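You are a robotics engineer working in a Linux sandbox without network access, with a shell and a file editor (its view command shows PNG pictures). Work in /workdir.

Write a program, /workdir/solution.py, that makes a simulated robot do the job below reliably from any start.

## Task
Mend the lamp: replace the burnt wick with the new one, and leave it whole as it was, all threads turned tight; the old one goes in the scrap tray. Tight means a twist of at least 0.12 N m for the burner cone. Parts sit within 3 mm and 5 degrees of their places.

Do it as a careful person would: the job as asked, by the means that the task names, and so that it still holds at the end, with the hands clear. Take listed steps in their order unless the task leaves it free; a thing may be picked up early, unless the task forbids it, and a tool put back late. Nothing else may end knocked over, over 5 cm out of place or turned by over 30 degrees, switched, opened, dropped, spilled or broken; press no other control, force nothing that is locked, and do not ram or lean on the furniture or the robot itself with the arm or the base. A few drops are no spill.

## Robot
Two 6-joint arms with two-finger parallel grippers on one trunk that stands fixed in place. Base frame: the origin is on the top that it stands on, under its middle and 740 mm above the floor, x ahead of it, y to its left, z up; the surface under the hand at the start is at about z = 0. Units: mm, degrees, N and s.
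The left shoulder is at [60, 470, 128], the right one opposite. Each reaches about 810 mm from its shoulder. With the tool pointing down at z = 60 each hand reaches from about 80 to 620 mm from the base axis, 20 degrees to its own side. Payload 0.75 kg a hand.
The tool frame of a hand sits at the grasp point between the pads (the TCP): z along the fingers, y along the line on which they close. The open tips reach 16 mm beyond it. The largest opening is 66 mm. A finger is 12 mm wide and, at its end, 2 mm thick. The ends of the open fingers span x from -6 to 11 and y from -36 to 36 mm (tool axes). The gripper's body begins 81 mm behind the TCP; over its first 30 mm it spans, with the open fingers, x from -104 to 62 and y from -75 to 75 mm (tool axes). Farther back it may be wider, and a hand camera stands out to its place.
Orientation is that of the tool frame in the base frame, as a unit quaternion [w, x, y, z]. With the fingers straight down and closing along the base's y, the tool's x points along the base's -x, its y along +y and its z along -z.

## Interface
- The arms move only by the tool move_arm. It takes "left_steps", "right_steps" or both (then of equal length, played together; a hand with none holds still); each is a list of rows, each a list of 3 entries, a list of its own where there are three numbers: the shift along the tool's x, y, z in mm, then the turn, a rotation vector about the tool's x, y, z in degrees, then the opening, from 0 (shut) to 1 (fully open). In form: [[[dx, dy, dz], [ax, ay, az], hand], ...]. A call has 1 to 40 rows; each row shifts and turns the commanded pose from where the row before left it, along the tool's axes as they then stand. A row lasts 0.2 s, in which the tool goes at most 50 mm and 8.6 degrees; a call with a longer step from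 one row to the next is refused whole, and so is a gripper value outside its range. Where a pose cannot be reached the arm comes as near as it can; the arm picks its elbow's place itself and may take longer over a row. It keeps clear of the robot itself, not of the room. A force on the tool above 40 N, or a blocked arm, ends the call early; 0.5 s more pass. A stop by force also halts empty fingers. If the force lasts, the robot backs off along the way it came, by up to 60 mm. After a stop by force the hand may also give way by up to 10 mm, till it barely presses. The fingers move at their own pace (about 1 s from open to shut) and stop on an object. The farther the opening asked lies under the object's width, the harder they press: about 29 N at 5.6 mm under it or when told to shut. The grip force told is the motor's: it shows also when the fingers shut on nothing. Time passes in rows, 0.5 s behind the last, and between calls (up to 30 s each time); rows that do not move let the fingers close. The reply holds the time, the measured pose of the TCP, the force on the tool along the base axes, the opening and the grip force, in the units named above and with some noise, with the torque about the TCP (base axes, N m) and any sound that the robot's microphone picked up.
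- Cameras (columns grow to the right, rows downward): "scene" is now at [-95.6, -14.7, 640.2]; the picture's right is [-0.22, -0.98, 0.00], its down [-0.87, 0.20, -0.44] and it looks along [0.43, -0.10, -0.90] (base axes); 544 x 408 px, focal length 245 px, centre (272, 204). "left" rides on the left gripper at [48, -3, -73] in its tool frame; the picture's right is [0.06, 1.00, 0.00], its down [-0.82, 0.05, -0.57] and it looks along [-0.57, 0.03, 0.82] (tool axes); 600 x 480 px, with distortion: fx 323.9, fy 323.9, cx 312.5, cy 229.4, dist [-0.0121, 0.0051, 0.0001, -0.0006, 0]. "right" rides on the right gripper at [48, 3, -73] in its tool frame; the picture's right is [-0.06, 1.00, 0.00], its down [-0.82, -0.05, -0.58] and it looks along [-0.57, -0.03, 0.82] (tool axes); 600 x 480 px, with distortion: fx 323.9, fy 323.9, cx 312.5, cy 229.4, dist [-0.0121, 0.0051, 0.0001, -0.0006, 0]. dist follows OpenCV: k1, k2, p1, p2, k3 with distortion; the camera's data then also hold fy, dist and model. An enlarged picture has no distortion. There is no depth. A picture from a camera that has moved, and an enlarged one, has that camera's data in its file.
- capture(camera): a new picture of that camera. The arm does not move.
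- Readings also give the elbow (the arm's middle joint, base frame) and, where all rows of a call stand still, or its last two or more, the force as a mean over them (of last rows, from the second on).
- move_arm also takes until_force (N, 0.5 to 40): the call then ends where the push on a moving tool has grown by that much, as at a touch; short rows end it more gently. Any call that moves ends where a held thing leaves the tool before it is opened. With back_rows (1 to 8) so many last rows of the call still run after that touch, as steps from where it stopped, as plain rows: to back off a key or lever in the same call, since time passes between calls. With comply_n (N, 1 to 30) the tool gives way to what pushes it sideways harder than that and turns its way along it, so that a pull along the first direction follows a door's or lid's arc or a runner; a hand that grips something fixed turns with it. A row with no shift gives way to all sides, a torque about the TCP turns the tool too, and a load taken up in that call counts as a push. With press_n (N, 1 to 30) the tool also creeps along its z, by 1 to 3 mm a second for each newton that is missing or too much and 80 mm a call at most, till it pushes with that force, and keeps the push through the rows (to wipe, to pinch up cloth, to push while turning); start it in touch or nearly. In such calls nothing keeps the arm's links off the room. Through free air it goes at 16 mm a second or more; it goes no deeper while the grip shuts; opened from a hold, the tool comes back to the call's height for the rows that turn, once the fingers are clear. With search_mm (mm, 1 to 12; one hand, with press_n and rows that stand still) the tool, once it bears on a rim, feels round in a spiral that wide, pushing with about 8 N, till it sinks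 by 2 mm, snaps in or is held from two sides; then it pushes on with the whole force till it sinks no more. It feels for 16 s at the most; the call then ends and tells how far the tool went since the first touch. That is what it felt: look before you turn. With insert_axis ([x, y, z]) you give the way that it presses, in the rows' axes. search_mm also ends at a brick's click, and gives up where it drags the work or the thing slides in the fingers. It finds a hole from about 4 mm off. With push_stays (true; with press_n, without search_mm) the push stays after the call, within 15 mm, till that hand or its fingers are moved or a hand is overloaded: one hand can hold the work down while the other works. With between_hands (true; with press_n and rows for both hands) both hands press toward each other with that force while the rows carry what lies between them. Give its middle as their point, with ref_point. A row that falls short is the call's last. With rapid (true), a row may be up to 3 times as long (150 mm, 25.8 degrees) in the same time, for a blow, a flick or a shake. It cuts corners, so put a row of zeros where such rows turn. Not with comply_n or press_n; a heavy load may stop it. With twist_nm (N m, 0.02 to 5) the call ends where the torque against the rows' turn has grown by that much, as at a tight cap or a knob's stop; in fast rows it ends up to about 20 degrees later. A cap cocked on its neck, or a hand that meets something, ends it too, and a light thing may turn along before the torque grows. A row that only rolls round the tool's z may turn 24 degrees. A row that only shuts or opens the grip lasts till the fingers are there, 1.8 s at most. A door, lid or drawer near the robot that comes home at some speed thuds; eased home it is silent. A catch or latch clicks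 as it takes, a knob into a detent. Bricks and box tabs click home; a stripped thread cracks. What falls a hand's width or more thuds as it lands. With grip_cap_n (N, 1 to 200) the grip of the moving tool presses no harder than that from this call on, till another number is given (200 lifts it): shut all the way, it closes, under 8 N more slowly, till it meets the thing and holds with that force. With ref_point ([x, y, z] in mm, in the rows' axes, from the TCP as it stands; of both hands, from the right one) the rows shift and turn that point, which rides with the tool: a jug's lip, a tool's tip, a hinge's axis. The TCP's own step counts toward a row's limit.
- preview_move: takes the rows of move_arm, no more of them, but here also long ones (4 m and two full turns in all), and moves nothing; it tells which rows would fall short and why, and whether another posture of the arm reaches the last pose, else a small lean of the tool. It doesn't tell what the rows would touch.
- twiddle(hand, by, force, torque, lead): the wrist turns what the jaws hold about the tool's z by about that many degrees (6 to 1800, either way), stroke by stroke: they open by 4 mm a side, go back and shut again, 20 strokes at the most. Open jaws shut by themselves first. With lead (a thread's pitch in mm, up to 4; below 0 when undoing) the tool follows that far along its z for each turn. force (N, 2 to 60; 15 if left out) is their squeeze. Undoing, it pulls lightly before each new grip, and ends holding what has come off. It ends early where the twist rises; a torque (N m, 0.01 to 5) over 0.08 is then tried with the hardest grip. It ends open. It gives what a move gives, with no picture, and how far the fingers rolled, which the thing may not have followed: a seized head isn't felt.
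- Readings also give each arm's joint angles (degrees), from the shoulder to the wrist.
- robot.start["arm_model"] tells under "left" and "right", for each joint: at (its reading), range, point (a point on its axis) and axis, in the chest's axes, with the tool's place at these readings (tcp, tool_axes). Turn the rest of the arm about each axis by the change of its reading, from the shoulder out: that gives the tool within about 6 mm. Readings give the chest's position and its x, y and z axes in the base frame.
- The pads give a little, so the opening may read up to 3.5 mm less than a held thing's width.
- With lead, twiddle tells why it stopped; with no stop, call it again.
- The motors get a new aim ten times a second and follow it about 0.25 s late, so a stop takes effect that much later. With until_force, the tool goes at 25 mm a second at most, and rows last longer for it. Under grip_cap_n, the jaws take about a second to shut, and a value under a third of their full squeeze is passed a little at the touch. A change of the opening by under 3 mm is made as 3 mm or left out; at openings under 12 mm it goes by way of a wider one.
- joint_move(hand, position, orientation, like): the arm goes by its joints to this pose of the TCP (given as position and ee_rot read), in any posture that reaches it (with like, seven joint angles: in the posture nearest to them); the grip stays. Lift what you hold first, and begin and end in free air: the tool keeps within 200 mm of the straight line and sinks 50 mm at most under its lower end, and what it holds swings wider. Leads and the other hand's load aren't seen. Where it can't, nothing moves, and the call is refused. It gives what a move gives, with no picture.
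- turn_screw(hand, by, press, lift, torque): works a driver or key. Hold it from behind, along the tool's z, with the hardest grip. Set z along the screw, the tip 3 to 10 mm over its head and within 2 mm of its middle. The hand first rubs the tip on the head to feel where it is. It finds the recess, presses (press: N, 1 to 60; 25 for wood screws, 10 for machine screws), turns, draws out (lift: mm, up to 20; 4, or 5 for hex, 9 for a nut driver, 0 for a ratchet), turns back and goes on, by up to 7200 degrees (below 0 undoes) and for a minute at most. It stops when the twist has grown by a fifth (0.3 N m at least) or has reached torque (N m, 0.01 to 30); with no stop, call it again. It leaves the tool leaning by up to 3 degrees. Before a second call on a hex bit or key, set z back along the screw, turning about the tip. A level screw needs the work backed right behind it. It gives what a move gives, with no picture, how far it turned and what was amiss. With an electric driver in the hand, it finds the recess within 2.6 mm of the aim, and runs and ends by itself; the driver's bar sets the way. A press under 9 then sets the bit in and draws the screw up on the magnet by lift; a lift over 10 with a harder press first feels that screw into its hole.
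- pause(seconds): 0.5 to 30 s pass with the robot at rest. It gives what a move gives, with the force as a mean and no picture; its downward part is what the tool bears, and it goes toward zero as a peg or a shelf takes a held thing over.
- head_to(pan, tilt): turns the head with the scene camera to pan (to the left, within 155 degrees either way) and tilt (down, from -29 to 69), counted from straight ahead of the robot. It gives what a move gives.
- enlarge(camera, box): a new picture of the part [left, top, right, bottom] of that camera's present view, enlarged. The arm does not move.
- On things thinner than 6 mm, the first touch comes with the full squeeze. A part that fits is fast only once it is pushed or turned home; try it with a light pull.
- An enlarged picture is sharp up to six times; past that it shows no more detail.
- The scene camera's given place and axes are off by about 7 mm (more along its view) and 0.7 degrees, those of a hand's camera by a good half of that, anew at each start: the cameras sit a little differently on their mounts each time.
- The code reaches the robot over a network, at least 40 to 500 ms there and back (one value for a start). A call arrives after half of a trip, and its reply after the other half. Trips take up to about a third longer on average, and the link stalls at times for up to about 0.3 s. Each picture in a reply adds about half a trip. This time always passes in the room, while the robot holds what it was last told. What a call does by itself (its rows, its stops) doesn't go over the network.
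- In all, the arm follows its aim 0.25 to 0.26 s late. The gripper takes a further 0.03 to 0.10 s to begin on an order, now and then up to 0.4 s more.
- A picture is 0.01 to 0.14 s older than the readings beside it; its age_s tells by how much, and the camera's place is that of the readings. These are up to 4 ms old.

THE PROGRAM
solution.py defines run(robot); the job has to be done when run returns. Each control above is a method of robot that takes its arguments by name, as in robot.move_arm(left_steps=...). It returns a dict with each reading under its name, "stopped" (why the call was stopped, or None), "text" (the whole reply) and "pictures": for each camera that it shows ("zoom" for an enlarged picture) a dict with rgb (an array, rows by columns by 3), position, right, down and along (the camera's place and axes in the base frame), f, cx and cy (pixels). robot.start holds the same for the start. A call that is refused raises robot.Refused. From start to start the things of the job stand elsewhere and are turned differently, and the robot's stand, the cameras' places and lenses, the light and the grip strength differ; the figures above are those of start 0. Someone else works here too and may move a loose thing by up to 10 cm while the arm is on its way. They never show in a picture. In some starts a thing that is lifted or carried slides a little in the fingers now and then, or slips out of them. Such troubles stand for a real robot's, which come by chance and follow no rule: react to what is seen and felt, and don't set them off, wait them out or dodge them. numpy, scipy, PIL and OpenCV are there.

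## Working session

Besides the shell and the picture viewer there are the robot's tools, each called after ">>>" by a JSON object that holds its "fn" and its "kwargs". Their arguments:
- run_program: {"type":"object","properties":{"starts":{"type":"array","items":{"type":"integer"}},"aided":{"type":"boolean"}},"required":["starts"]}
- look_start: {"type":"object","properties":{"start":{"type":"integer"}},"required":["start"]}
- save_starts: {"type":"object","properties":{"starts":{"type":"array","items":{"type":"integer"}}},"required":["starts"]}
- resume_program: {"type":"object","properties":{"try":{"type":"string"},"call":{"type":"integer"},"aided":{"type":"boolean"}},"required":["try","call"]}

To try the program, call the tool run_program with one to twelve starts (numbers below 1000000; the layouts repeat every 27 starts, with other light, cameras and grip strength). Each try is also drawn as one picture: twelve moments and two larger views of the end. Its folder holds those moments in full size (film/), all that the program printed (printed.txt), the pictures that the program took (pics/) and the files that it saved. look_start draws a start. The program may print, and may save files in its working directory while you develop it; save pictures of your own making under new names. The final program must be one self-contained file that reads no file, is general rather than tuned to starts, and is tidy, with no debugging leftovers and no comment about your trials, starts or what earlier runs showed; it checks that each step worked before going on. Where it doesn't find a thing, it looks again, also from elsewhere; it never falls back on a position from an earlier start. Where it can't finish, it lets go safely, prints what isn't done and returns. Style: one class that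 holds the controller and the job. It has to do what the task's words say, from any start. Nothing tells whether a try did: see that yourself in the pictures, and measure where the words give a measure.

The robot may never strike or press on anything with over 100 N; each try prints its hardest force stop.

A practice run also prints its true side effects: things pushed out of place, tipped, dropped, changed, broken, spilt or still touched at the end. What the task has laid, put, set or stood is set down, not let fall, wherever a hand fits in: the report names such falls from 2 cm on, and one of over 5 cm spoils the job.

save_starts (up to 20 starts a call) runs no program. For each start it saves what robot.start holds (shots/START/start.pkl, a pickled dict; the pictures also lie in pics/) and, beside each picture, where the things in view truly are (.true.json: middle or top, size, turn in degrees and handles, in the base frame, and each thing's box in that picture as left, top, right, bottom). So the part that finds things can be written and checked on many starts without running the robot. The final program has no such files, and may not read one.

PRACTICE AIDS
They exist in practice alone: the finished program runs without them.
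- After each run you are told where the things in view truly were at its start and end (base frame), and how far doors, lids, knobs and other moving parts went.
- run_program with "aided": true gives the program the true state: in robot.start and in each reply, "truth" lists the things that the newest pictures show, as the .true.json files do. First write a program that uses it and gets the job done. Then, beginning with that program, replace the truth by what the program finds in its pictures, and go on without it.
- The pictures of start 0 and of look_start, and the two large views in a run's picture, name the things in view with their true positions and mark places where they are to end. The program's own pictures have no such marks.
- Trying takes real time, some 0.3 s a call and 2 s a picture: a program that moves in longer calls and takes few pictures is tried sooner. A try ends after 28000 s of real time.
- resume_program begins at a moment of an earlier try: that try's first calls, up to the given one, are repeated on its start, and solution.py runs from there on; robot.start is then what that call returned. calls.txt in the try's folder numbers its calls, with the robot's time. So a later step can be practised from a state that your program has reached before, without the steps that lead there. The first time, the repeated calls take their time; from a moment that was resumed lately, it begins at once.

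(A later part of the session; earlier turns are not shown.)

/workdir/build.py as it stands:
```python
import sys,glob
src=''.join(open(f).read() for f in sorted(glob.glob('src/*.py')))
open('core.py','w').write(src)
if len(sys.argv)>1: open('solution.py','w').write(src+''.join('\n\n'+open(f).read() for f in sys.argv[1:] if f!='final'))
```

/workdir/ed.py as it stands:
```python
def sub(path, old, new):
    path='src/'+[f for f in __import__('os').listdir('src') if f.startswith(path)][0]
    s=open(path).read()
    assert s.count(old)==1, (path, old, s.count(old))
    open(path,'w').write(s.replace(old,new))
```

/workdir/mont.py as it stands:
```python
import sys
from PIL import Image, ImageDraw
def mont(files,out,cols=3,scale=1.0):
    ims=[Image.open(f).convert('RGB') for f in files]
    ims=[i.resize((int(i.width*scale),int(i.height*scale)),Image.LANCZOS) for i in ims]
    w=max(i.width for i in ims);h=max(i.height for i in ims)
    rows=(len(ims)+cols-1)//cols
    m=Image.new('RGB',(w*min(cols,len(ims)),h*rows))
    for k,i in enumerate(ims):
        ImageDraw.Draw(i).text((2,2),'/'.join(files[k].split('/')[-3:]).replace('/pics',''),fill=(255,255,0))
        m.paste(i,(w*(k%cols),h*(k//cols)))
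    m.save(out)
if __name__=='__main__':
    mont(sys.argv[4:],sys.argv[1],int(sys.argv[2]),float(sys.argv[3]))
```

>>> {"fn": "run_program", "kwargs": {"starts": [228,229,230,231,232,233,234,235,236,237,238,239]}}

```text
start 228: the program ran to its end; ended at 753 s after 453 calls; force stops 0; side effects: none; picture: runs/035_start228/film.png
truly, at the start (base frame, mm): blue lamp base middle [116.0, 199.0, 67.0], turned -34.0 degrees; new wick middle [271.0, 16.0, 26.0], turned 176.0 degrees; glass chimney middle [116.0, 199.0, 175.0], turned -34.0 degrees; lamp shade middle [116.0, 199.0, 165.0], turned -34.0 degrees; scrap tray top [59.0, -206.0, 4.0], turned -67.0 degrees; leaflet middle [333.0, 273.0, 133.0], turned -93.0 degrees
truly, at the end (base frame, mm): blue lamp base middle [115.0, 204.0, 67.0], turned -35.0 degrees; new wick middle [115.0, 203.0, 126.0], turned -130.0 degrees; glass chimney middle [114.0, 204.0, 175.0], turned -34.0 degrees; lamp shade middle [115.0, 203.0, 165.0], turned -36.0 degrees; burner cone middle [115.0, 204.0, 128.0], turned 171.0 degrees; burnt wick middle [61.0, -198.0, 12.0], turned 8.0 degrees; scrap tray top [59.0, -207.0, 4.0], turned -67.0 degrees; leaflet middle [333.0, 273.0, 133.0], turned -93.0 degrees; scrap tray middle [59.0, -207.0, 11.0], turned -67.0 degrees
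The chimney has slipped out of the fingers
The lamp is mended and the burnt wick is in the tray.

start 229: the program ran to its end; ended at 926 s after 499 calls; force stops 0; side effects: none; picture: runs/035_start229/film.png
truly, at the start (base frame, mm): blue lamp base middle [134.0, 180.0, 67.0], turned -86.0 degrees; new wick middle [112.0, 67.0, 26.0], turned -1.0 degrees; glass chimney middle [134.0, 180.0, 175.0], turned -86.0 degrees; lamp shade middle [134.0, 180.0, 165.0], turned -86.0 degrees; scrap tray top [242.0, -218.0, 4.0], turned -83.0 degrees; leaflet middle [387.0, 381.0, 133.0], turned -101.0 degrees; scrap tray middle [242.0, -218.0, 11.0], turned -83.0 degrees
truly, at the end (base frame, mm): blue lamp base middle [135.0, 179.0, 67.0], turned -85.0 degrees; glass chimney middle [135.0, 178.0, 175.0], turned -90.0 degrees; lamp shade middle [57.0, 206.0, 41.0], turned 90.0 degrees; burner cone middle [135.0, 179.0, 128.0], turned 118.0 degrees; burnt wick middle [240.0, -203.0, 12.0], turned 159.0 degrees; scrap tray top [242.0, -218.0, 4.0], turned -83.0 degrees; leaflet middle [387.0, 381.0, 133.0], turned -101.0 degrees; scrap tray middle [242.0, -218.0, 11.0], turned -83.0 degrees
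The new wick does not sit as it should
The shade has slipped out of the fingers
Trouble: the shade is nowhere to be seen
Not done: shade to the lamp

start 230: the program ran to its end; ended at 677 s after 421 calls; force stops 0; side effects: none; picture: runs/035_start230/film.png
truly, at the start (base frame, mm): blue lamp base middle [83.0, 153.0, 67.0], turned -85.0 degrees; new wick middle [206.0, 50.0, 26.0], turned 154.0 degrees; glass chimney middle [83.0, 153.0, 175.0], turned -85.0 degrees; lamp shade middle [83.0, 153.0, 165.0], turned -85.0 degrees; scrap tray top [230.0, -193.0, 4.0], turned -122.0 degrees; leaflet middle [421.0, 439.0, 133.0], turned -93.0 degrees; scrap tray middle [230.0, -193.0, 11.0], turned -122.0 degrees
truly, at the end (base frame, mm): blue lamp base middle [83.0, 155.0, 67.0], turned -85.0 degrees; new wick middle [82.0, 155.0, 126.0], turned 133.0 degrees; glass chimney middle [83.0, 154.0, 175.0], turned -89.0 degrees; lamp shade middle [82.0, 153.0, 165.0], turned -91.0 degrees; burner cone middle [83.0, 155.0, 128.0], turned 162.0 degrees; burnt wick middle [223.0, -172.0, 12.0], turned 41.0 degrees; scrap tray top [230.0, -193.0, 4.0], turned -122.0 degrees; leaflet middle [421.0, 439.0, 133.0], turned -93.0 degrees; scrap tray middle [230.0, -193.0, 11.0], turned -122.0 degrees
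The lamp is mended and the burnt wick is in the tray.

start 231: the program ran to its end; ended at 799 s after 453 calls; force stops 0; side effects: none; picture: runs/035_start231/film.png
truly, at the start (base frame, mm): blue lamp base middle [198.0, 17.0, 67.0], turned -128.0 degrees; new wick middle [114.0, 155.0, 26.0], turned -134.0 degrees; glass chimney middle [198.0, 17.0, 175.0], turned -128.0 degrees; lamp shade middle [198.0, 17.0, 165.0], turned -128.0 degrees; burner cone middle [198.0, 17.0, 128.0], turned -128.0 degrees; burnt wick middle [198.0, 17.0, 126.0], turned -128.0 degrees; scrap tray top [64.0, -216.0, 4.0], turned -72.0 degrees; scrap tray middle [64.0, -216.0, 11.0], turned -72.0 degrees; leaflet middle [323.0, 488.0, 133.0], turned -110.0 degrees
truly, at the end (base frame, mm): blue lamp base middle [197.0, 21.0, 67.0], turned -126.0 degrees; new wick middle [197.0, 21.0, 126.0], turned -71.0 degrees; glass chimney middle [198.0, 21.0, 175.0], turned -129.0 degrees; lamp shade middle [196.0, 20.0, 165.0], turned -119.0 degrees; burner cone middle [197.0, 21.0, 128.0], turned 89.0 degrees; burnt wick middle [62.0, -196.0, 12.0], turned 174.0 degrees; scrap tray top [64.0, -216.0, 4.0], turned -72.0 degrees; leaflet middle [323.0, 488.0, 133.0], turned -110.0 degrees; scrap tray middle [64.0, -216.0, 11.0], turned -72.0 degrees
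The lamp is mended and the burnt wick is in the tray.

start 232: the program ran to its end; ended at 731 s after 451 calls; force stops 0; side effects: none; picture: runs/035_start232/film.png
truly, at the start (base frame, mm): blue lamp base middle [228.0, 116.0, 67.0], turned -74.0 degrees; new wick middle [165.0, -56.0, 26.0], turned 150.0 degrees; glass chimney middle [228.0, 116.0, 175.0], turned -74.0 degrees; lamp shade middle [228.0, 116.0, 165.0], turned -74.0 degrees; burner cone middle [228.0, 116.0, 128.0], turned -74.0 degrees; burnt wick middle [228.0, 116.0, 126.0], turned -74.0 degrees; scrap tray top [229.0, -239.0, 4.0], turned -84.0 degrees; leaflet middle [338.0, 467.0, 133.0], turned -89.0 degrees; scrap tray middle [229.0, -239.0, 11.0], turned -84.0 degrees
truly, at the end (base frame, mm): blue lamp base middle [224.0, 118.0, 67.0], turned -74.0 degrees; new wick middle [224.0, 117.0, 126.0], turned -105.0 degrees; glass chimney middle [223.0, 117.0, 175.0], turned -75.0 degrees; lamp shade middle [223.0, 117.0, 165.0], turned -88.0 degrees; burner cone middle [224.0, 118.0, 128.0], turned 131.0 degrees; burnt wick middle [229.0, -232.0, 12.0], turned 99.0 degrees; scrap tray top [229.0, -239.0, 4.0], turned -84.0 degrees; leaflet middle [338.0, 467.0, 133.0], turned -89.0 degrees; scrap tray middle [229.0, -239.0, 11.0], turned -84.0 degrees
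The lamp is mended and the burnt wick is in the tray.

start 233: the program ran to its end; ended at 740 s after 399 calls; force stops 0; side effects: none; picture: runs/035_start233/film.png
truly, at the start (base frame, mm): blue lamp base middle [150.0, 156.0, 67.0], turned -91.0 degrees; new wick middle [113.0, -13.0, 26.0], turned 31.0 degrees; glass chimney middle [150.0, 156.0, 175.0], turned -91.0 degrees; lamp shade middle [150.0, 156.0, 165.0], turned -91.0 degrees; scrap tray top [139.0, -228.0, 4.0], turned -100.0 degrees; leaflet middle [442.0, 455.0, 133.0], turned -103.0 degrees; scrap tray middle [139.0, -228.0, 11.0], turned -100.0 degrees
truly, at the end (base frame, mm): blue lamp base middle [148.0, 157.0, 67.0], turned -92.0 degrees; new wick middle [148.0, 157.0, 126.0], turned 54.0 degrees; glass chimney middle [147.0, 157.0, 175.0], turned -86.0 degrees; lamp shade middle [148.0, 156.0, 165.0], turned -86.0 degrees; burner cone middle [148.0, 157.0, 128.0], turned 133.0 degrees; burnt wick middle [141.0, -208.0, 12.0], turned 118.0 degrees; scrap tray top [139.0, -228.0, 4.0], turned -100.0 degrees; leaflet middle [442.0, 455.0, 133.0], turned -103.0 degrees; scrap tray middle [139.0, -228.0, 11.0], turned -100.0 degrees
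The lamp is mended and the burnt wick is in the tray.

start 234: the program ran to its end; ended at 761 s after 469 calls; force stops 0; side effects: none; picture: runs/035_start234/film.png
truly, at the start (base frame, mm): blue lamp base middle [219.0, 74.0, 67.0], turned -119.0 degrees; new wick middle [71.0, 133.0, 26.0], turned 14.0 degrees; glass chimney middle [219.0, 74.0, 175.0], turned -119.0 degrees; lamp shade middle [219.0, 74.0, 165.0], turned -119.0 degrees; scrap tray top [219.0, -184.0, 4.0], turned -119.0 degrees; leaflet middle [305.0, 384.0, 133.0], turned -90.0 degrees; scrap tray middle [219.0, -184.0, 11.0], turned -119.0 degrees
truly, at the end (base frame, mm): blue lamp base middle [218.0, 78.0, 67.0], turned -117.0 degrees; new wick middle [218.0, 78.0, 126.0], turned 46.0 degrees; glass chimney middle [217.0, 78.0, 175.0], turned -114.0 degrees; lamp shade middle [218.0, 77.0, 165.0], turned -133.0 degrees; burner cone middle [218.0, 78.0, 128.0], turned 127.0 degrees; burnt wick middle [215.0, -174.0, 12.0], turned -175.0 degrees; scrap tray top [219.0, -184.0, 4.0], turned -119.0 degrees; leaflet middle [305.0, 384.0, 133.0], turned -90.0 degrees; scrap tray middle [219.0, -184.0, 11.0], turned -119.0 degrees
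The lamp is mended and the burnt wick is in the tray.

start 235: the program ran to its end; ended at 776 s after 397 calls; force stops 0; side effects: none; picture: runs/035_start235/film.png
truly, at the start (base frame, mm): blue lamp base middle [138.0, 105.0, 67.0], turned -51.0 degrees; new wick middle [272.0, 1.0, 26.0], turned -12.0 degrees; glass chimney middle [138.0, 105.0, 175.0], turned -51.0 degrees; lamp shade middle [138.0, 105.0, 165.0], turned -51.0 degrees; scrap tray top [212.0, -215.0, 4.0], turned -125.0 degrees; leaflet middle [332.0, 464.0, 133.0], turned -77.0 degrees; scrap tray middle [212.0, -215.0, 11.0], turned -125.0 degrees
truly, at the end (base frame, mm): blue lamp base middle [137.0, 112.0, 67.0], turned -57.0 degrees; new wick middle [136.0, 112.0, 126.0], turned -30.0 degrees; glass chimney middle [137.0, 112.0, 175.0], turned -59.0 degrees; lamp shade middle [136.0, 112.0, 165.0], turned -56.0 degrees; burner cone middle [137.0, 112.0, 128.0], turned 160.0 degrees; burnt wick middle [207.0, -195.0, 12.0], turned 28.0 degrees; scrap tray top [212.0, -215.0, 4.0], turned -125.0 degrees; leaflet middle [332.0, 464.0, 133.0], turned -77.0 degrees; scrap tray middle [212.0, -215.0, 11.0], turned -125.0 degrees
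The lamp is mended and the burnt wick is in the tray.

start 236: the program ran to its end; ended at 871 s after 474 calls; force stops 0; side effects: none; picture: runs/035_start236/film.png
truly, at the start (base frame, mm): blue lamp base middle [188.0, -4.0, 67.0], turned -59.0 degrees; new wick middle [173.0, 135.0, 26.0], turned -91.0 degrees; glass chimney middle [188.0, -4.0, 175.0], turned -59.0 degrees; lamp shade middle [188.0, -4.0, 165.0], turned -59.0 degrees; scrap tray top [122.0, -192.0, 4.0], turned -82.0 degrees; scrap tray middle [122.0, -192.0, 11.0], turned -82.0 degrees
truly, at the end (base frame, mm): blue lamp base middle [186.0, -8.0, 67.0], turned -56.0 degrees; new wick middle [186.0, -8.0, 126.0], turned 144.0 degrees; glass chimney middle [185.0, -8.0, 175.0], turned -56.0 degrees; lamp shade middle [185.0, -7.0, 165.0], turned -54.0 degrees; burnt wick middle [117.0, -191.0, 12.0], turned 83.0 degrees; scrap tray top [123.0, -192.0, 4.0], turned -82.0 degrees; leaflet middle [331.0, 515.0, 133.0], turned -87.0 degrees; scrap tray middle [123.0, -192.0, 11.0], turned -82.0 degrees
The lamp is mended and the burnt wick is in the tray.

start 237: the program ran to its end; ended at 897 s after 436 calls; force stops 0; side effects: none; picture: runs/035_start237/film.png
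truly, at the start (base frame, mm): blue lamp base middle [121.0, 164.0, 67.0], turned -72.0 degrees; new wick middle [233.0, 49.0, 26.0], turned 55.0 degrees; glass chimney middle [121.0, 164.0, 175.0], turned -72.0 degrees; lamp shade middle [121.0, 164.0, 165.0], turned -72.0 degrees; scrap tray top [5.0, -155.0, 4.0], turned -116.0 degrees; leaflet middle [327.0, 481.0, 133.0], turned -86.0 degrees
truly, at the end (base frame, mm): blue lamp base middle [120.0, 165.0, 67.0], turned -73.0 degrees; new wick middle [121.0, 164.0, 126.0], turned 39.0 degrees; glass chimney middle [120.0, 165.0, 175.0], turned -77.0 degrees; lamp shade middle [119.0, 164.0, 165.0], turned -64.0 degrees; burner cone middle [120.0, 165.0, 128.0], turned 130.0 degrees; burnt wick middle [-1.0, -157.0, 12.0], turned -129.0 degrees; scrap tray top [5.0, -155.0, 4.0], turned -116.0 degrees; leaflet middle [327.0, 481.0, 133.0], turned -86.0 degrees
The lamp is mended and the burnt wick is in the tray.

start 238: the program ran to its end; ended at 746 s after 446 calls; force stops 0; side effects: none; picture: runs/035_start238/film.png
truly, at the start (base frame, mm): blue lamp base middle [65.0, 137.0, 67.0], turned -97.0 degrees; new wick middle [211.0, 74.0, 26.0], turned 94.0 degrees; glass chimney middle [65.0, 137.0, 175.0], turned -97.0 degrees; lamp shade middle [65.0, 137.0, 165.0], turned -97.0 degrees; scrap tray top [160.0, -211.0, 4.0], turned 153.0 degrees; leaflet middle [414.0, 407.0, 133.0], turned -109.0 degrees; scrap tray middle [160.0, -211.0, 11.0], turned 153.0 degrees
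truly, at the end (base frame, mm): blue lamp base middle [62.0, 144.0, 67.0], turned -102.0 degrees; new wick middle [63.0, 144.0, 126.0], turned 28.0 degrees; glass chimney middle [63.0, 144.0, 175.0], turned -117.0 degrees; lamp shade middle [62.0, 145.0, 165.0], turned -105.0 degrees; burner cone middle [62.0, 144.0, 128.0], turned 123.0 degrees; burnt wick middle [152.0, -193.0, 12.0], turned 170.0 degrees; scrap tray top [160.0, -211.0, 4.0], turned 153.0 degrees; leaflet middle [414.0, 407.0, 133.0], turned -109.0 degrees; scrap tray middle [160.0, -211.0, 11.0], turned 153.0 degrees
The chimney has slipped out of the fingers
The lamp is mended and the burnt wick is in the tray.

start 239: the program ran to its end; ended at 822 s after 458 calls; force stops 0; side effects: none; picture: runs/035_start239/film.png
truly, at the start (base frame, mm): blue lamp base middle [229.0, 91.0, 67.0], turned -35.0 degrees; new wick middle [114.0, 136.0, 26.0], turned -9.0 degrees; glass chimney middle [229.0, 91.0, 175.0], turned -35.0 degrees; lamp shade middle [229.0, 91.0, 165.0], turned -35.0 degrees; scrap tray top [245.0, -206.0, 4.0], turned -103.0 degrees; leaflet middle [350.0, 428.0, 133.0], turned -91.0 degrees; scrap tray middle [245.0, -206.0, 11.0], turned -103.0 degrees
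truly, at the end (base frame, mm): blue lamp base middle [227.0, 94.0, 67.0], turned -37.0 degrees; new wick middle [227.0, 93.0, 126.0], turned 114.0 degrees; glass chimney middle [227.0, 93.0, 175.0], turned -27.0 degrees; lamp shade middle [228.0, 93.0, 165.0], turned -166.0 degrees; burner cone middle [227.0, 94.0, 128.0], turned 140.0 degrees; burnt wick middle [240.0, -187.0, 12.0], turned 21.0 degrees; scrap tray top [245.0, -206.0, 4.0], turned -103.0 degrees; leaflet middle [350.0, 428.0, 133.0], turned -91.0 degrees; scrap tray middle [245.0, -206.0, 11.0], turned -103.0 degrees
The cone is not where it was
The lamp is mended and the burnt wick is in the tray.
```

View /workdir/runs/035_start229/film.png

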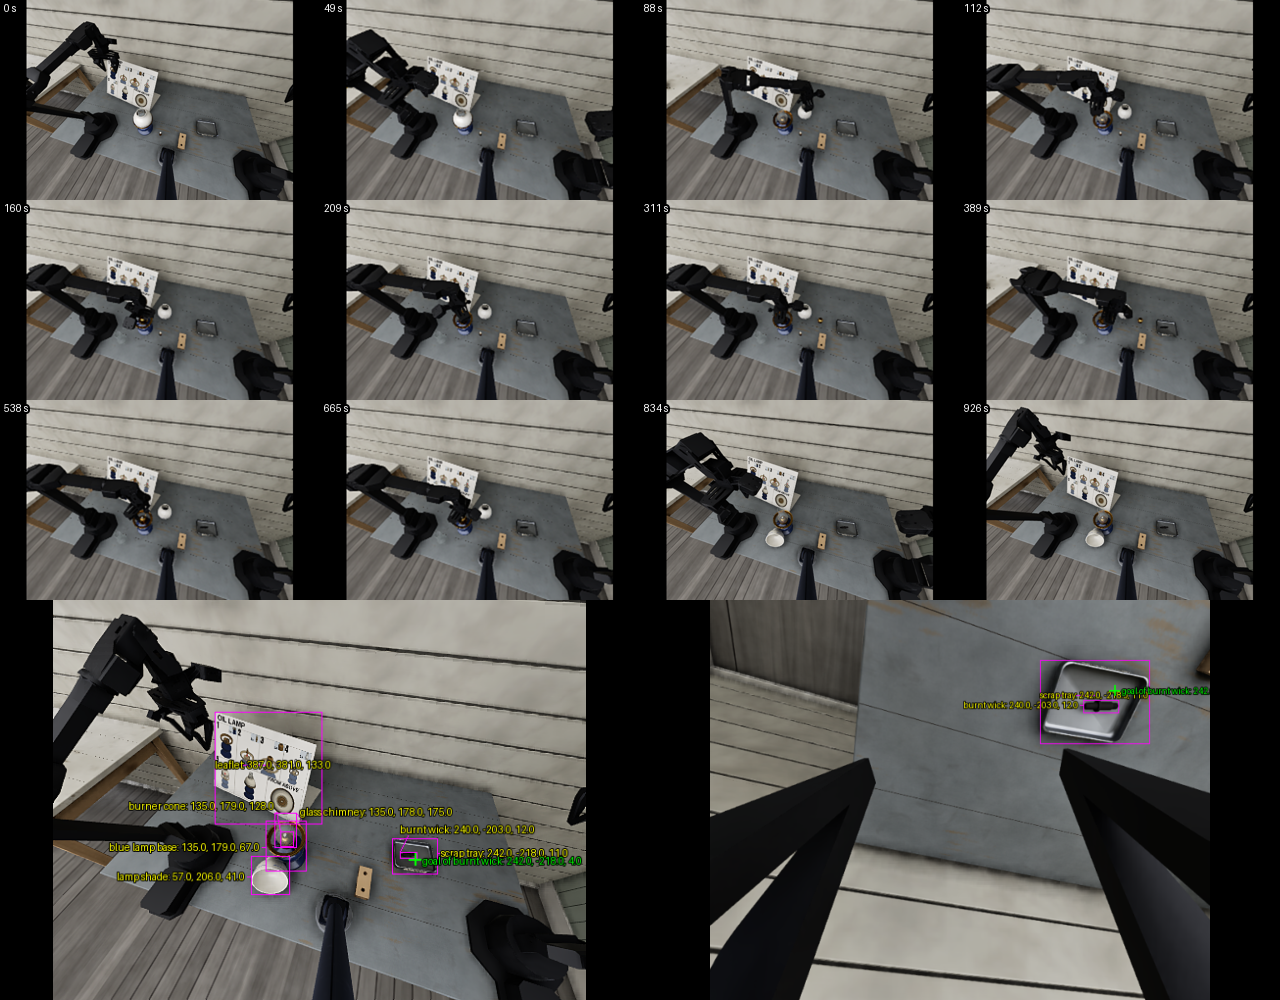

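```bash
cd /workdir; ls runs/035_start229/pics/*.png | wc -l; python3 mont.py v.png 8 0.36 $(ls runs/035_start229/pics/*.png | sed -n '43,54p') $(ls runs/035_start229/pics/*.png | tail -28)
```

```text
87
```

View /workdir/v.png

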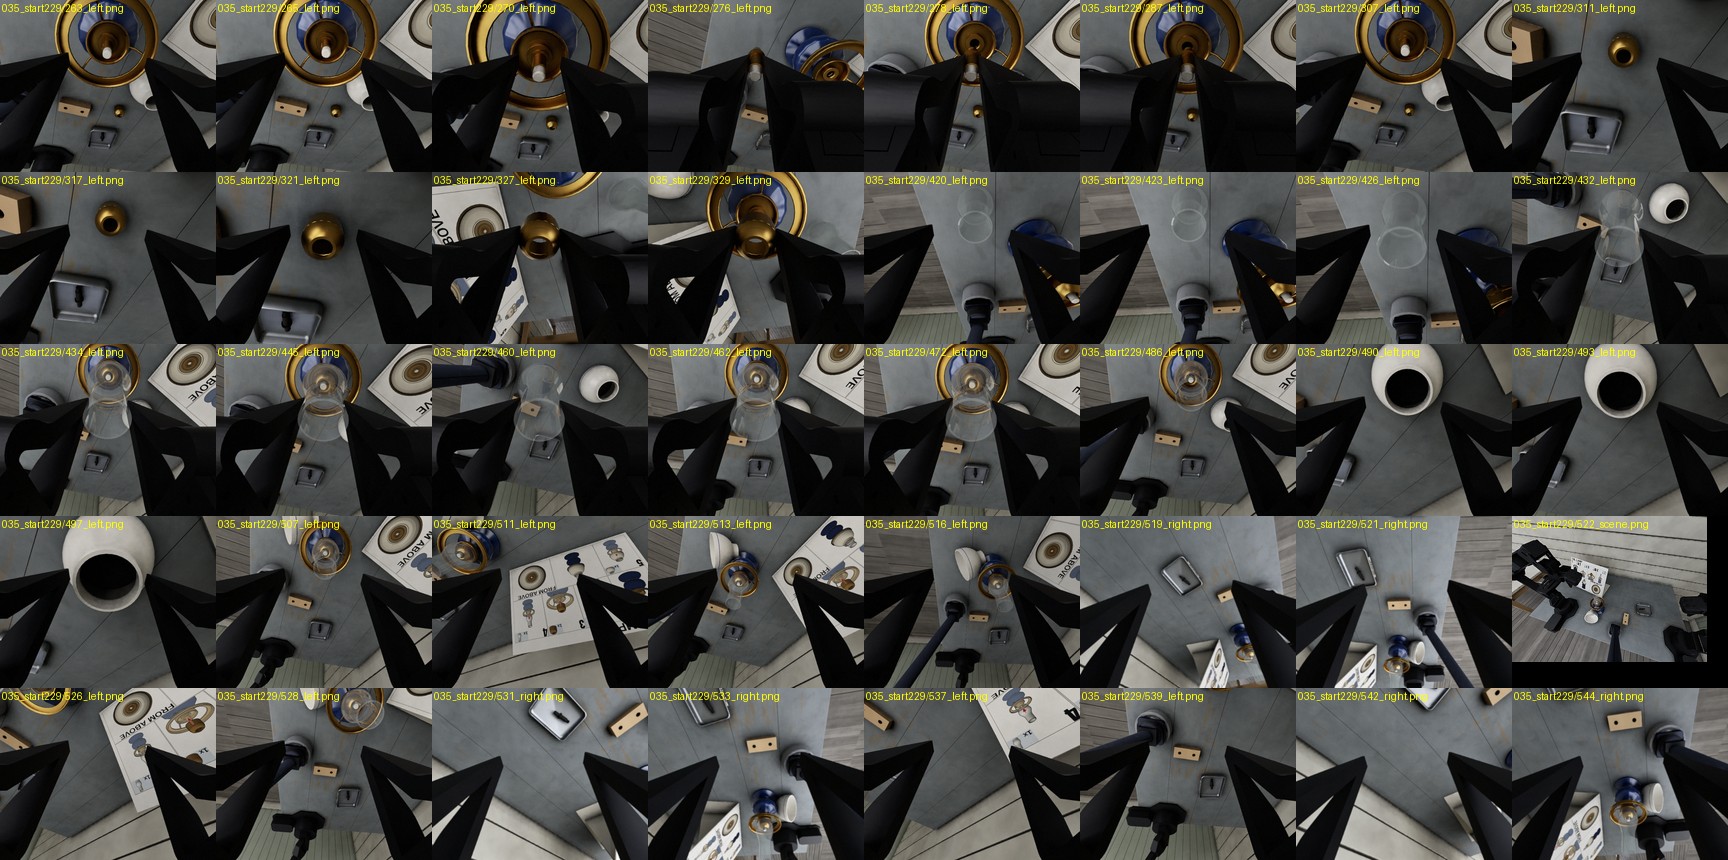

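```bash
cd /workdir; for r in 016 017 018 019 020 021 022 023 024 025 026 027 028 029 031 033 035; do n=0; o=""; for d in runs/${r}_start*; do [ -f $d/printed.txt ] || continue; n=$((n+1)); grep -q DROP $d/printed.txt && { f=1; continue; }; x=$(grep -h "slipped" $d/printed.txt | awk '{print $2}' | tr '\n' ','); [ -n "$x" ] && o="$o ${d##*start}:$x"; done; echo "$r n=$n $o"; done; grep -h "squeeze" runs/031_start*/log.txt | sed -e 's/  */ /g' | head -9 | cut -c1-170
```

```text
016 n=6 
017 n=12  0:new,
018 n=1 
019 n=1 
020 n=1 
021 n=6  1:chimney,
022 n=1 
023 n=12  3:chimney,
024 n=12  17:chimney, 18:chimney,
025 n=12  35:shade,
026 n=12  69:chimney,chimney,
027 n=8  54:shade, 74:cone,
028 n=12  11:burnt,cone, 15:burnt,cone, 17:burnt,cone, 18:new, 2:new, 23:new, 25:new,cone, 26:burnt, 5:burnt,cone, 7:new, 74:shade,new, 9:new,
029 n=12  109:shade, 110:shade,
031 n=12  17:cone,
033 n=12  216:chimney, 227:chimney,chimney,
035 n=12  228:chimney, 229:shade, 238:chimney,
 c30 t69 squeeze 19.8 left tcp [224.2 133.9 207.5] F [2.7, -5.9, 0.6] Tz 0.03 w 51.8 q [-64. 1. 93. 0. 87. -4.]
 c56 t110 squeeze 19.2 left tcp [225. 134.6 227.8] F [-2.3, 2.3, -0.2] Tz 0.02 w 32.5 q [-64. 1. 89. 0. 91. -4.]
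 c86 t155 squeeze 28.7 left tcp [224.4 136.4 144.7] F [-2.3, 3.4, -1.4] Tz -0.01 w 32.2 q [-64. 3. 103. -0. 76. 150.]
 c102 t178 squeeze 29.2 left tcp [224.9 138.1 145.5] F [-1.2, 4.4, -0.6] Tz 0.04 w 32.8 q [-64. 3. 103. -0. 76. 150.]
 c120 t215 squeeze 29.5 left tcp [224.4 138.4 146.5] F [3.5, -4.8, 5.1] Tz 0.0 w 33.0 q [-64. 3. 103. -0. 76. 150.]
 c140 t254 squeeze 28.5 left tcp [224.2 139. 148.7] F [3.3, -8.0, 0.4] Tz -0.02 w 33.0 q [-64. 2. 103. 0. 77. 150.]
 c173 t301 squeeze 17.8 left tcp [225. 137.9 145.3] F [-0.2, 2.3, 0.7] Tz 0.0 w 10.8 q [-64. 3. 103. -0. 76. -3.]
 c205 t350 squeeze 18.0 left tcp [217.3 -84.4 47.7] F [4.3, -16.2, -0.5] Tz -0.01 w 11.0 q [-74. 42. 62. -0. 68. 2.]
 c251 t410 squeeze 28.6 left tcp [374.6 57.7 19.2] F [1.3, -3.3, 0.6] Tz 0.02 w 32.5 q [-68. 43. 75. 43. 76. 66.]
```

```bash
cd /workdir && python3 - <<'E'
from ed import sub
sub('a','("chimney", 112, 10, 4, 2, 106, 34, 20)','("chimney", 112, 10, 4, 2, 106, 34, 200)')
sub('a','("shade", 127, 7, 2.3, 2, 69.5, 53, 22)','("shade", 127, 7, 2.3, 2, 69.5, 53, 200)')
E
python3 build.py dbg.py exp.py; cat exp.py
```

```text
def run(robot):
    m = Dev(robot)
    try:
        m.mend()
        print('finished', m.stamp())
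    except Exception as e:
        say(traceback.format_exc()); print('FAILED', m.stamp(), repr(e))
    finally:
        m.dump()
```

>>> {"fn": "run_program", "kwargs": {"starts": [216,227,228,229,238,109,110,69], "aided": true}}

```text
start 216: the program ran to its end; ended at 870 s after 440 calls; force stops 0; side effects: none; picture: runs/036_start216/film.png
truly, at the start (base frame, mm): blue lamp base middle [213.0, 139.0, 67.0], turned -74.0 degrees; new wick middle [212.0, -83.0, 26.0], turned 77.0 degrees; glass chimney middle [213.0, 139.0, 175.0], turned -74.0 degrees; lamp shade middle [213.0, 139.0, 165.0], turned -74.0 degrees; scrap tray top [31.0, -156.0, 4.0], turned -64.0 degrees; leaflet middle [300.0, 490.0, 133.0], turned -70.0 degrees
truly, at the end (base frame, mm): blue lamp base middle [203.0, 143.0, 67.0], turned -80.0 degrees; new wick middle [203.0, 144.0, 126.0], turned 122.0 degrees; glass chimney middle [203.0, 144.0, 175.0], turned -75.0 degrees; lamp shade middle [202.0, 143.0, 165.0], turned -56.0 degrees; burner cone middle [203.0, 143.0, 128.0], turned 107.0 degrees; burnt wick middle [45.0, -149.0, 12.0], turned 85.0 degrees; scrap tray top [31.0, -156.0, 4.0], turned -64.0 degrees; leaflet middle [300.0, 490.0, 133.0], turned -70.0 degrees
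The lamp is mended and the burnt wick is in the tray.
finished c440 t870

start 227: the program ran to its end; ended at 1018 s after 612 calls; force stops 0; side effects: none; picture: runs/036_start227/film.png
truly, at the start (base frame, mm): blue lamp base middle [214.0, 57.0, 67.0], turned -96.0 degrees; new wick middle [16.0, -134.0, 26.0], turned 87.0 degrees; glass chimney middle [214.0, 57.0, 175.0], turned -96.0 degrees; lamp shade middle [214.0, 57.0, 165.0], turned -96.0 degrees; burner cone middle [214.0, 57.0, 128.0], turned -96.0 degrees; scrap tray top [131.0, -297.0, 4.0], turned -172.0 degrees; leaflet middle [410.0, 315.0, 133.0], turned -86.0 degrees; scrap tray middle [131.0, -297.0, 11.0], turned -172.0 degrees
truly, at the end (base frame, mm): blue lamp base middle [212.0, 61.0, 67.0], turned -94.0 degrees; new wick middle [211.0, 61.0, 126.0], turned 151.0 degrees; glass chimney middle [211.0, 61.0, 175.0], turned -116.0 degrees; lamp shade middle [212.0, 62.0, 165.0], turned -87.0 degrees; burner cone middle [212.0, 61.0, 128.0], turned 79.0 degrees; burnt wick middle [131.0, -299.0, 12.0], turned -56.0 degrees; scrap tray top [131.0, -297.0, 4.0], turned -172.0 degrees; leaflet middle [410.0, 315.0, 133.0], turned -86.0 degrees; scrap tray middle [131.0, -297.0, 11.0], turned -172.0 degrees
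The lamp or something else has stopped the left hand
The lamp or something else has stopped the left hand
The lamp is mended and the burnt wick is in the tray.
finished c612 t1018

start 228: the program ran to its end; ended at 720 s after 449 calls; force stops 0; side effects: none; picture: runs/036_start228/film.png
truly, at the start (base frame, mm): blue lamp base middle [116.0, 199.0, 67.0], turned -34.0 degrees; new wick middle [271.0, 16.0, 26.0], turned 176.0 degrees; glass chimney middle [116.0, 199.0, 175.0], turned -34.0 degrees; lamp shade middle [116.0, 199.0, 165.0], turned -34.0 degrees; scrap tray top [59.0, -206.0, 4.0], turned -67.0 degrees; leaflet middle [333.0, 273.0, 133.0], turned -93.0 degrees
truly, at the end (base frame, mm): blue lamp base middle [114.0, 201.0, 67.0], turned -36.0 degrees; new wick middle [114.0, 202.0, 126.0], turned -131.0 degrees; glass chimney middle [114.0, 202.0, 175.0], turned -27.0 degrees; lamp shade middle [114.0, 202.0, 165.0], turned -38.0 degrees; burner cone middle [114.0, 201.0, 128.0], turned -172.0 degrees; burnt wick middle [62.0, -203.0, 12.0], turned 5.0 degrees; scrap tray top [59.0, -206.0, 4.0], turned -67.0 degrees; leaflet middle [333.0, 273.0, 133.0], turned -93.0 degrees; scrap tray middle [59.0, -206.0, 11.0], turned -67.0 degrees
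The lamp is mended and the burnt wick is in the tray.
finished c449 t720

start 229: the program ran to its end; ended at 992 s after 549 calls; force stops 0; side effects: none; picture: runs/036_start229/film.png
truly, at the start (base frame, mm): blue lamp base middle [134.0, 180.0, 67.0], turned -86.0 degrees; new wick middle [112.0, 67.0, 26.0], turned -1.0 degrees; glass chimney middle [134.0, 180.0, 175.0], turned -86.0 degrees; lamp shade middle [134.0, 180.0, 165.0], turned -86.0 degrees; scrap tray top [242.0, -218.0, 4.0], turned -83.0 degrees; leaflet middle [387.0, 381.0, 133.0], turned -101.0 degrees; scrap tray middle [242.0, -218.0, 11.0], turned -83.0 degrees
truly, at the end (base frame, mm): blue lamp base middle [129.0, 181.0, 67.0], turned -86.0 degrees; new wick middle [129.0, 182.0, 126.0], turned 22.0 degrees; glass chimney middle [130.0, 182.0, 175.0], turned -93.0 degrees; lamp shade middle [129.0, 181.0, 165.0], turned -91.0 degrees; burner cone middle [129.0, 181.0, 128.0], turned 73.0 degrees; burnt wick middle [251.0, -209.0, 12.0], turned -35.0 degrees; scrap tray top [241.0, -218.0, 4.0], turned -83.0 degrees; leaflet middle [387.0, 381.0, 133.0], turned -101.0 degrees; scrap tray middle [241.0, -218.0, 11.0], turned -83.0 degrees
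The new wick does not sit as it should
The cone is not where it was
The lamp is mended and the burnt wick is in the tray.
finished c549 t992

start 238: the program ran to its end; ended at 646 s after 370 calls; force stops 0; side effects: none; picture: runs/036_start238/film.png
truly, at the start (base frame, mm): blue lamp base middle [65.0, 137.0, 67.0], turned -97.0 degrees; new wick middle [211.0, 74.0, 26.0], turned 94.0 degrees; glass chimney middle [65.0, 137.0, 175.0], turned -97.0 degrees; lamp shade middle [65.0, 137.0, 165.0], turned -97.0 degrees; scrap tray top [160.0, -211.0, 4.0], turned 153.0 degrees; leaflet middle [414.0, 407.0, 133.0], turned -109.0 degrees; scrap tray middle [160.0, -211.0, 11.0], turned 153.0 degrees
truly, at the end (base frame, mm): blue lamp base middle [17.0, 171.0, 67.0], turned -115.0 degrees; new wick middle [162.0, 178.0, 8.0], turned 93.0 degrees; glass chimney middle [163.0, 283.0, 63.0], turned -69.0 degrees; lamp shade middle [342.0, 80.0, 38.0], turned -50.0 degrees; burner cone middle [44.0, 93.0, 17.0], turned 3.0 degrees; burnt wick middle [152.0, -196.0, 12.0], turned 168.0 degrees; scrap tray top [160.0, -211.0, 4.0], turned 153.0 degrees; leaflet middle [414.0, 407.0, 133.0], turned -109.0 degrees; scrap tray middle [160.0, -211.0, 11.0], turned 153.0 degrees
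The lamp is not where it was
The cone has been missed by the fingers
The cone has been missed by the fingers
The cone has been missed by the fingers
Trouble: the cone could not be brought to the lamp
Not done: cone to the lamp, chimney to the lamp, shade to the lamp
finished c370 t646

start 109: the program ran to its end; ended at 939 s after 485 calls; force stops 0; side effects: none; picture: runs/036_start109/film.png
truly, at the start (base frame, mm): blue lamp base middle [57.0, 189.0, 67.0], turned -103.0 degrees; new wick middle [158.0, 69.0, 26.0], turned 9.0 degrees; glass chimney middle [57.0, 189.0, 175.0], turned -103.0 degrees; lamp shade middle [57.0, 189.0, 165.0], turned -103.0 degrees; scrap tray top [231.0, -233.0, 4.0], turned -129.0 degrees; leaflet middle [333.0, 275.0, 133.0], turned -94.0 degrees; scrap tray middle [231.0, -233.0, 11.0], turned -129.0 degrees
truly, at the end (base frame, mm): blue lamp base middle [54.0, 194.0, 67.0], turned -106.0 degrees; new wick middle [53.0, 194.0, 126.0], turned -25.0 degrees; glass chimney middle [53.0, 194.0, 175.0], turned -104.0 degrees; lamp shade middle [53.0, 193.0, 165.0], turned 154.0 degrees; burner cone middle [54.0, 194.0, 128.0], turned 95.0 degrees; burnt wick middle [247.0, -230.0, 12.0], turned -120.0 degrees; scrap tray top [231.0, -233.0, 4.0], turned -129.0 degrees; leaflet middle [333.0, 275.0, 133.0], turned -94.0 degrees; scrap tray middle [231.0, -233.0, 11.0], turned -129.0 degrees
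The lamp is mended and the burnt wick is in the tray.
finished c485 t939

start 110: the program ran to its end; ended at 946 s after 435 calls; force stops 0; side effects: none; picture: runs/036_start110/film.png
truly, at the start (base frame, mm): blue lamp base middle [104.0, 139.0, 67.0], turned -147.0 degrees; new wick middle [262.0, -55.0, 26.0], turned 27.0 degrees; glass chimney middle [104.0, 139.0, 175.0], turned -147.0 degrees; lamp shade middle [104.0, 139.0, 165.0], turned -147.0 degrees; scrap tray top [40.0, -208.0, 4.0], turned -119.0 degrees; leaflet middle [454.0, 420.0, 133.0], turned -97.0 degrees
truly, at the end (base frame, mm): blue lamp base middle [100.0, 143.0, 67.0], turned -156.0 degrees; new wick middle [99.0, 143.0, 126.0], turned 13.0 degrees; glass chimney middle [99.0, 144.0, 175.0], turned -168.0 degrees; lamp shade middle [99.0, 143.0, 165.0], turned -156.0 degrees; burner cone middle [100.0, 143.0, 128.0], turned 33.0 degrees; burnt wick middle [40.0, -196.0, 12.0], turned 169.0 degrees; scrap tray top [40.0, -208.0, 4.0], turned -119.0 degrees; leaflet middle [454.0, 420.0, 133.0], turned -97.0 degrees; scrap tray middle [40.0, -208.0, 11.0], turned -119.0 degrees
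The shade has slipped out of the fingers
The lamp is mended and the burnt wick is in the tray.
finished c435 t946

start 69: the program ran to its end; ended at 920 s after 446 calls; force stops 0; side effects: none; picture: runs/036_start69/film.png
truly, at the start (base frame, mm): blue lamp base middle [198.0, 17.0, 67.0], turned -128.0 degrees; new wick middle [114.0, 155.0, 26.0], turned -134.0 degrees; glass chimney middle [198.0, 17.0, 175.0], turned -128.0 degrees; lamp shade middle [198.0, 17.0, 165.0], turned -128.0 degrees; burner cone middle [198.0, 17.0, 128.0], turned -128.0 degrees; burnt wick middle [198.0, 17.0, 126.0], turned -128.0 degrees; scrap tray top [64.0, -216.0, 4.0], turned -72.0 degrees; scrap tray middle [64.0, -216.0, 11.0], turned -72.0 degrees; leaflet middle [323.0, 488.0, 133.0], turned -110.0 degrees
truly, at the end (base frame, mm): blue lamp base middle [193.0, 18.0, 67.0], turned -136.0 degrees; new wick middle [193.0, 18.0, 126.0], turned -62.0 degrees; glass chimney middle [193.0, 18.0, 175.0], turned -132.0 degrees; lamp shade middle [192.0, 17.0, 165.0], turned -127.0 degrees; burner cone middle [193.0, 18.0, 128.0], turned 0.0 degrees; burnt wick middle [61.0, -208.0, 12.0], turned 175.0 degrees; scrap tray top [64.0, -216.0, 4.0], turned -72.0 degrees; leaflet middle [323.0, 488.0, 133.0], turned -110.0 degrees; scrap tray middle [64.0, -216.0, 11.0], turned -72.0 degrees
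The lamp is mended and the burnt wick is in the tray.
finished c446 t920
```

```bash
cd /workdir && ls && ls runs | tail -15 && wc -l src/* && cat sm.sh lg.sh
```

```text
__pycache__
an1.py
an2.py
an3.py
an4.py
an5.py
an6.py
an7.py
an8.py
ba.py
build.py
c1.txt
c2.txt
cal
cmp.sh
core.py
core_sv.py
dbg.py
dev.py
e1.py
e2.py
e3.py
e4.py
ed.py
exp.py
exp2.py
exp3.py
exp_c.py
exp_d.py
exp_s.py
exp_t.py
f1.pkl
f1.py
f1.txt
f1_old.txt
f2.py
f2.txt
f2_old.txt
fake.py
fall.py
fall.sh
fin.py
final_029.py
final_033.py
final_035.py
forced.py
k1.py
k2.py
kin.py
kin2.py
lg.sh
lib0.py
log.txt
mkf.py
mont.py
moved.py
moved.sh
o1.py
o1.txt
o2.py
o2.txt
off0.pkl
off27.pkl
pics
pr.sh
prof.py
rec.py
replay.py
runs
shape.py
shots
sm.sh
snap.py
snapf.py
solution.py
src
src_016
src_017
src_023
src_024
src_025
src_026
src_028
src_031
src_032
src_033
src_035
src_old
src_wip
start0
sv.py
t1.py
t10.py
t11.py
t12.py
t13.py
t14.py
t15.py
t16.py
t17.py
t18.py
t19.py
t2.py
t20.py
t21.py
t22.py
t23.py
t24.py
t25.py
t26.py
t27.py
t28.py
t3.py
t4.py
t5.py
t6.py
t7.py
t8.py
t9.py
tab.py
v.png
vis0.py
035_start233
035_start234
035_start235
035_start236
035_start237
035_start238
035_start239
036_start109
036_start110
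036_start216
036_start227
036_start228
036_start229
036_start238
036_start69
  115 src/a_head.py
  200 src/b_motion.py
  390 src/c_vision.py
  116 src/d_plan.py
  669 src/e_job.py
 1490 total
#!/bin/bash
# sm.sh RUN : one line per step and mishap
sed -e 's/\[ */[/g; s/  */ /g; s/\. / /g; s/\.\]/]/g' runs/$1/log.txt | awk '
/=====/{printf "\n%s %s>%s:", $2,$4,$NF; next}
/ turn /{match($0,/-> [0-9]+ [A-Z]/); t=substr($0,RSTART+3,RLENGTH-3); match($0,/tw[-0-9.]+/); printf " %s%s", t, (t+0<20? substr($0,RSTART,RLENGTH):""); next}
/SEAT/{printf " %s", ($2=="True"?"IN":"RIM"); next}
/Error/{printf " [%s]", $0; next}
/^ true/{printf "(%s,%s y%d)", $2,$3,$8; next}
/####/{printf " #%s", $3; next}
/ sits /{match($0,/m[-0-9.]+/); s=$0; sub(/.* sits /,"",s); split(s,a," m"); printf " sits:%s m%s", a[1], substr(a[2],1,4); next}
/measure.* NO /{printf " NO:%s(%s)", $9, $11; next}
{f=0}
END{print ""}' | grep -v '^ NO'
#!/bin/bash
# lg.sh RUN [from-pattern] [lines]
sed -e 's/\[ */[/g; s/  */ /g; s/\. / /g; s/\.\]/]/g; s/ measure / /; s/ left / /; s/ right / /' runs/$1/log.txt | grep -v '^ *File\|^ *\^\|^Traceback' | awk -v p="${2:-.}" '$0~p{f=1} f' | head -${3:-200} | cut -c1-${4:-190}
```

```bash
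cd /workdir && ./sm.sh 036_start238 | cut -c1-200 | tail -60; ls runs/036_start238
```

```text
c14 shade>table:
c44 chimney>table:
c71 cone>table: 39 T([66,137] y-97) 299 T([66,137] y-97) 300 T([66,137] y-97) 171 T([67,139] y-95)
c155 burnt>tray:
c189 new>lamp: IN sits:new wick True m0.52
c229 cone>lamp: IN NO:lamp(m0.08) #lamp NO:lamp(m0.33) NO:lamp(None) NO:lamp(m0.28) #cone NO:lamp(m0.32) NO:lamp(None) NO:lamp(m0.31) #cone NO:lamp(m0.31) NO:lamp(None) NO:lamp(m0.31)
% ',>place): [ raise RuntimeError(f"the {name} could not be brought to the {place}")] [RuntimeError: the cone could not be brought to the lamp]
calls.txt
film
film.png
log.pkl
log.txt
pics
printed.txt
solution.py
```

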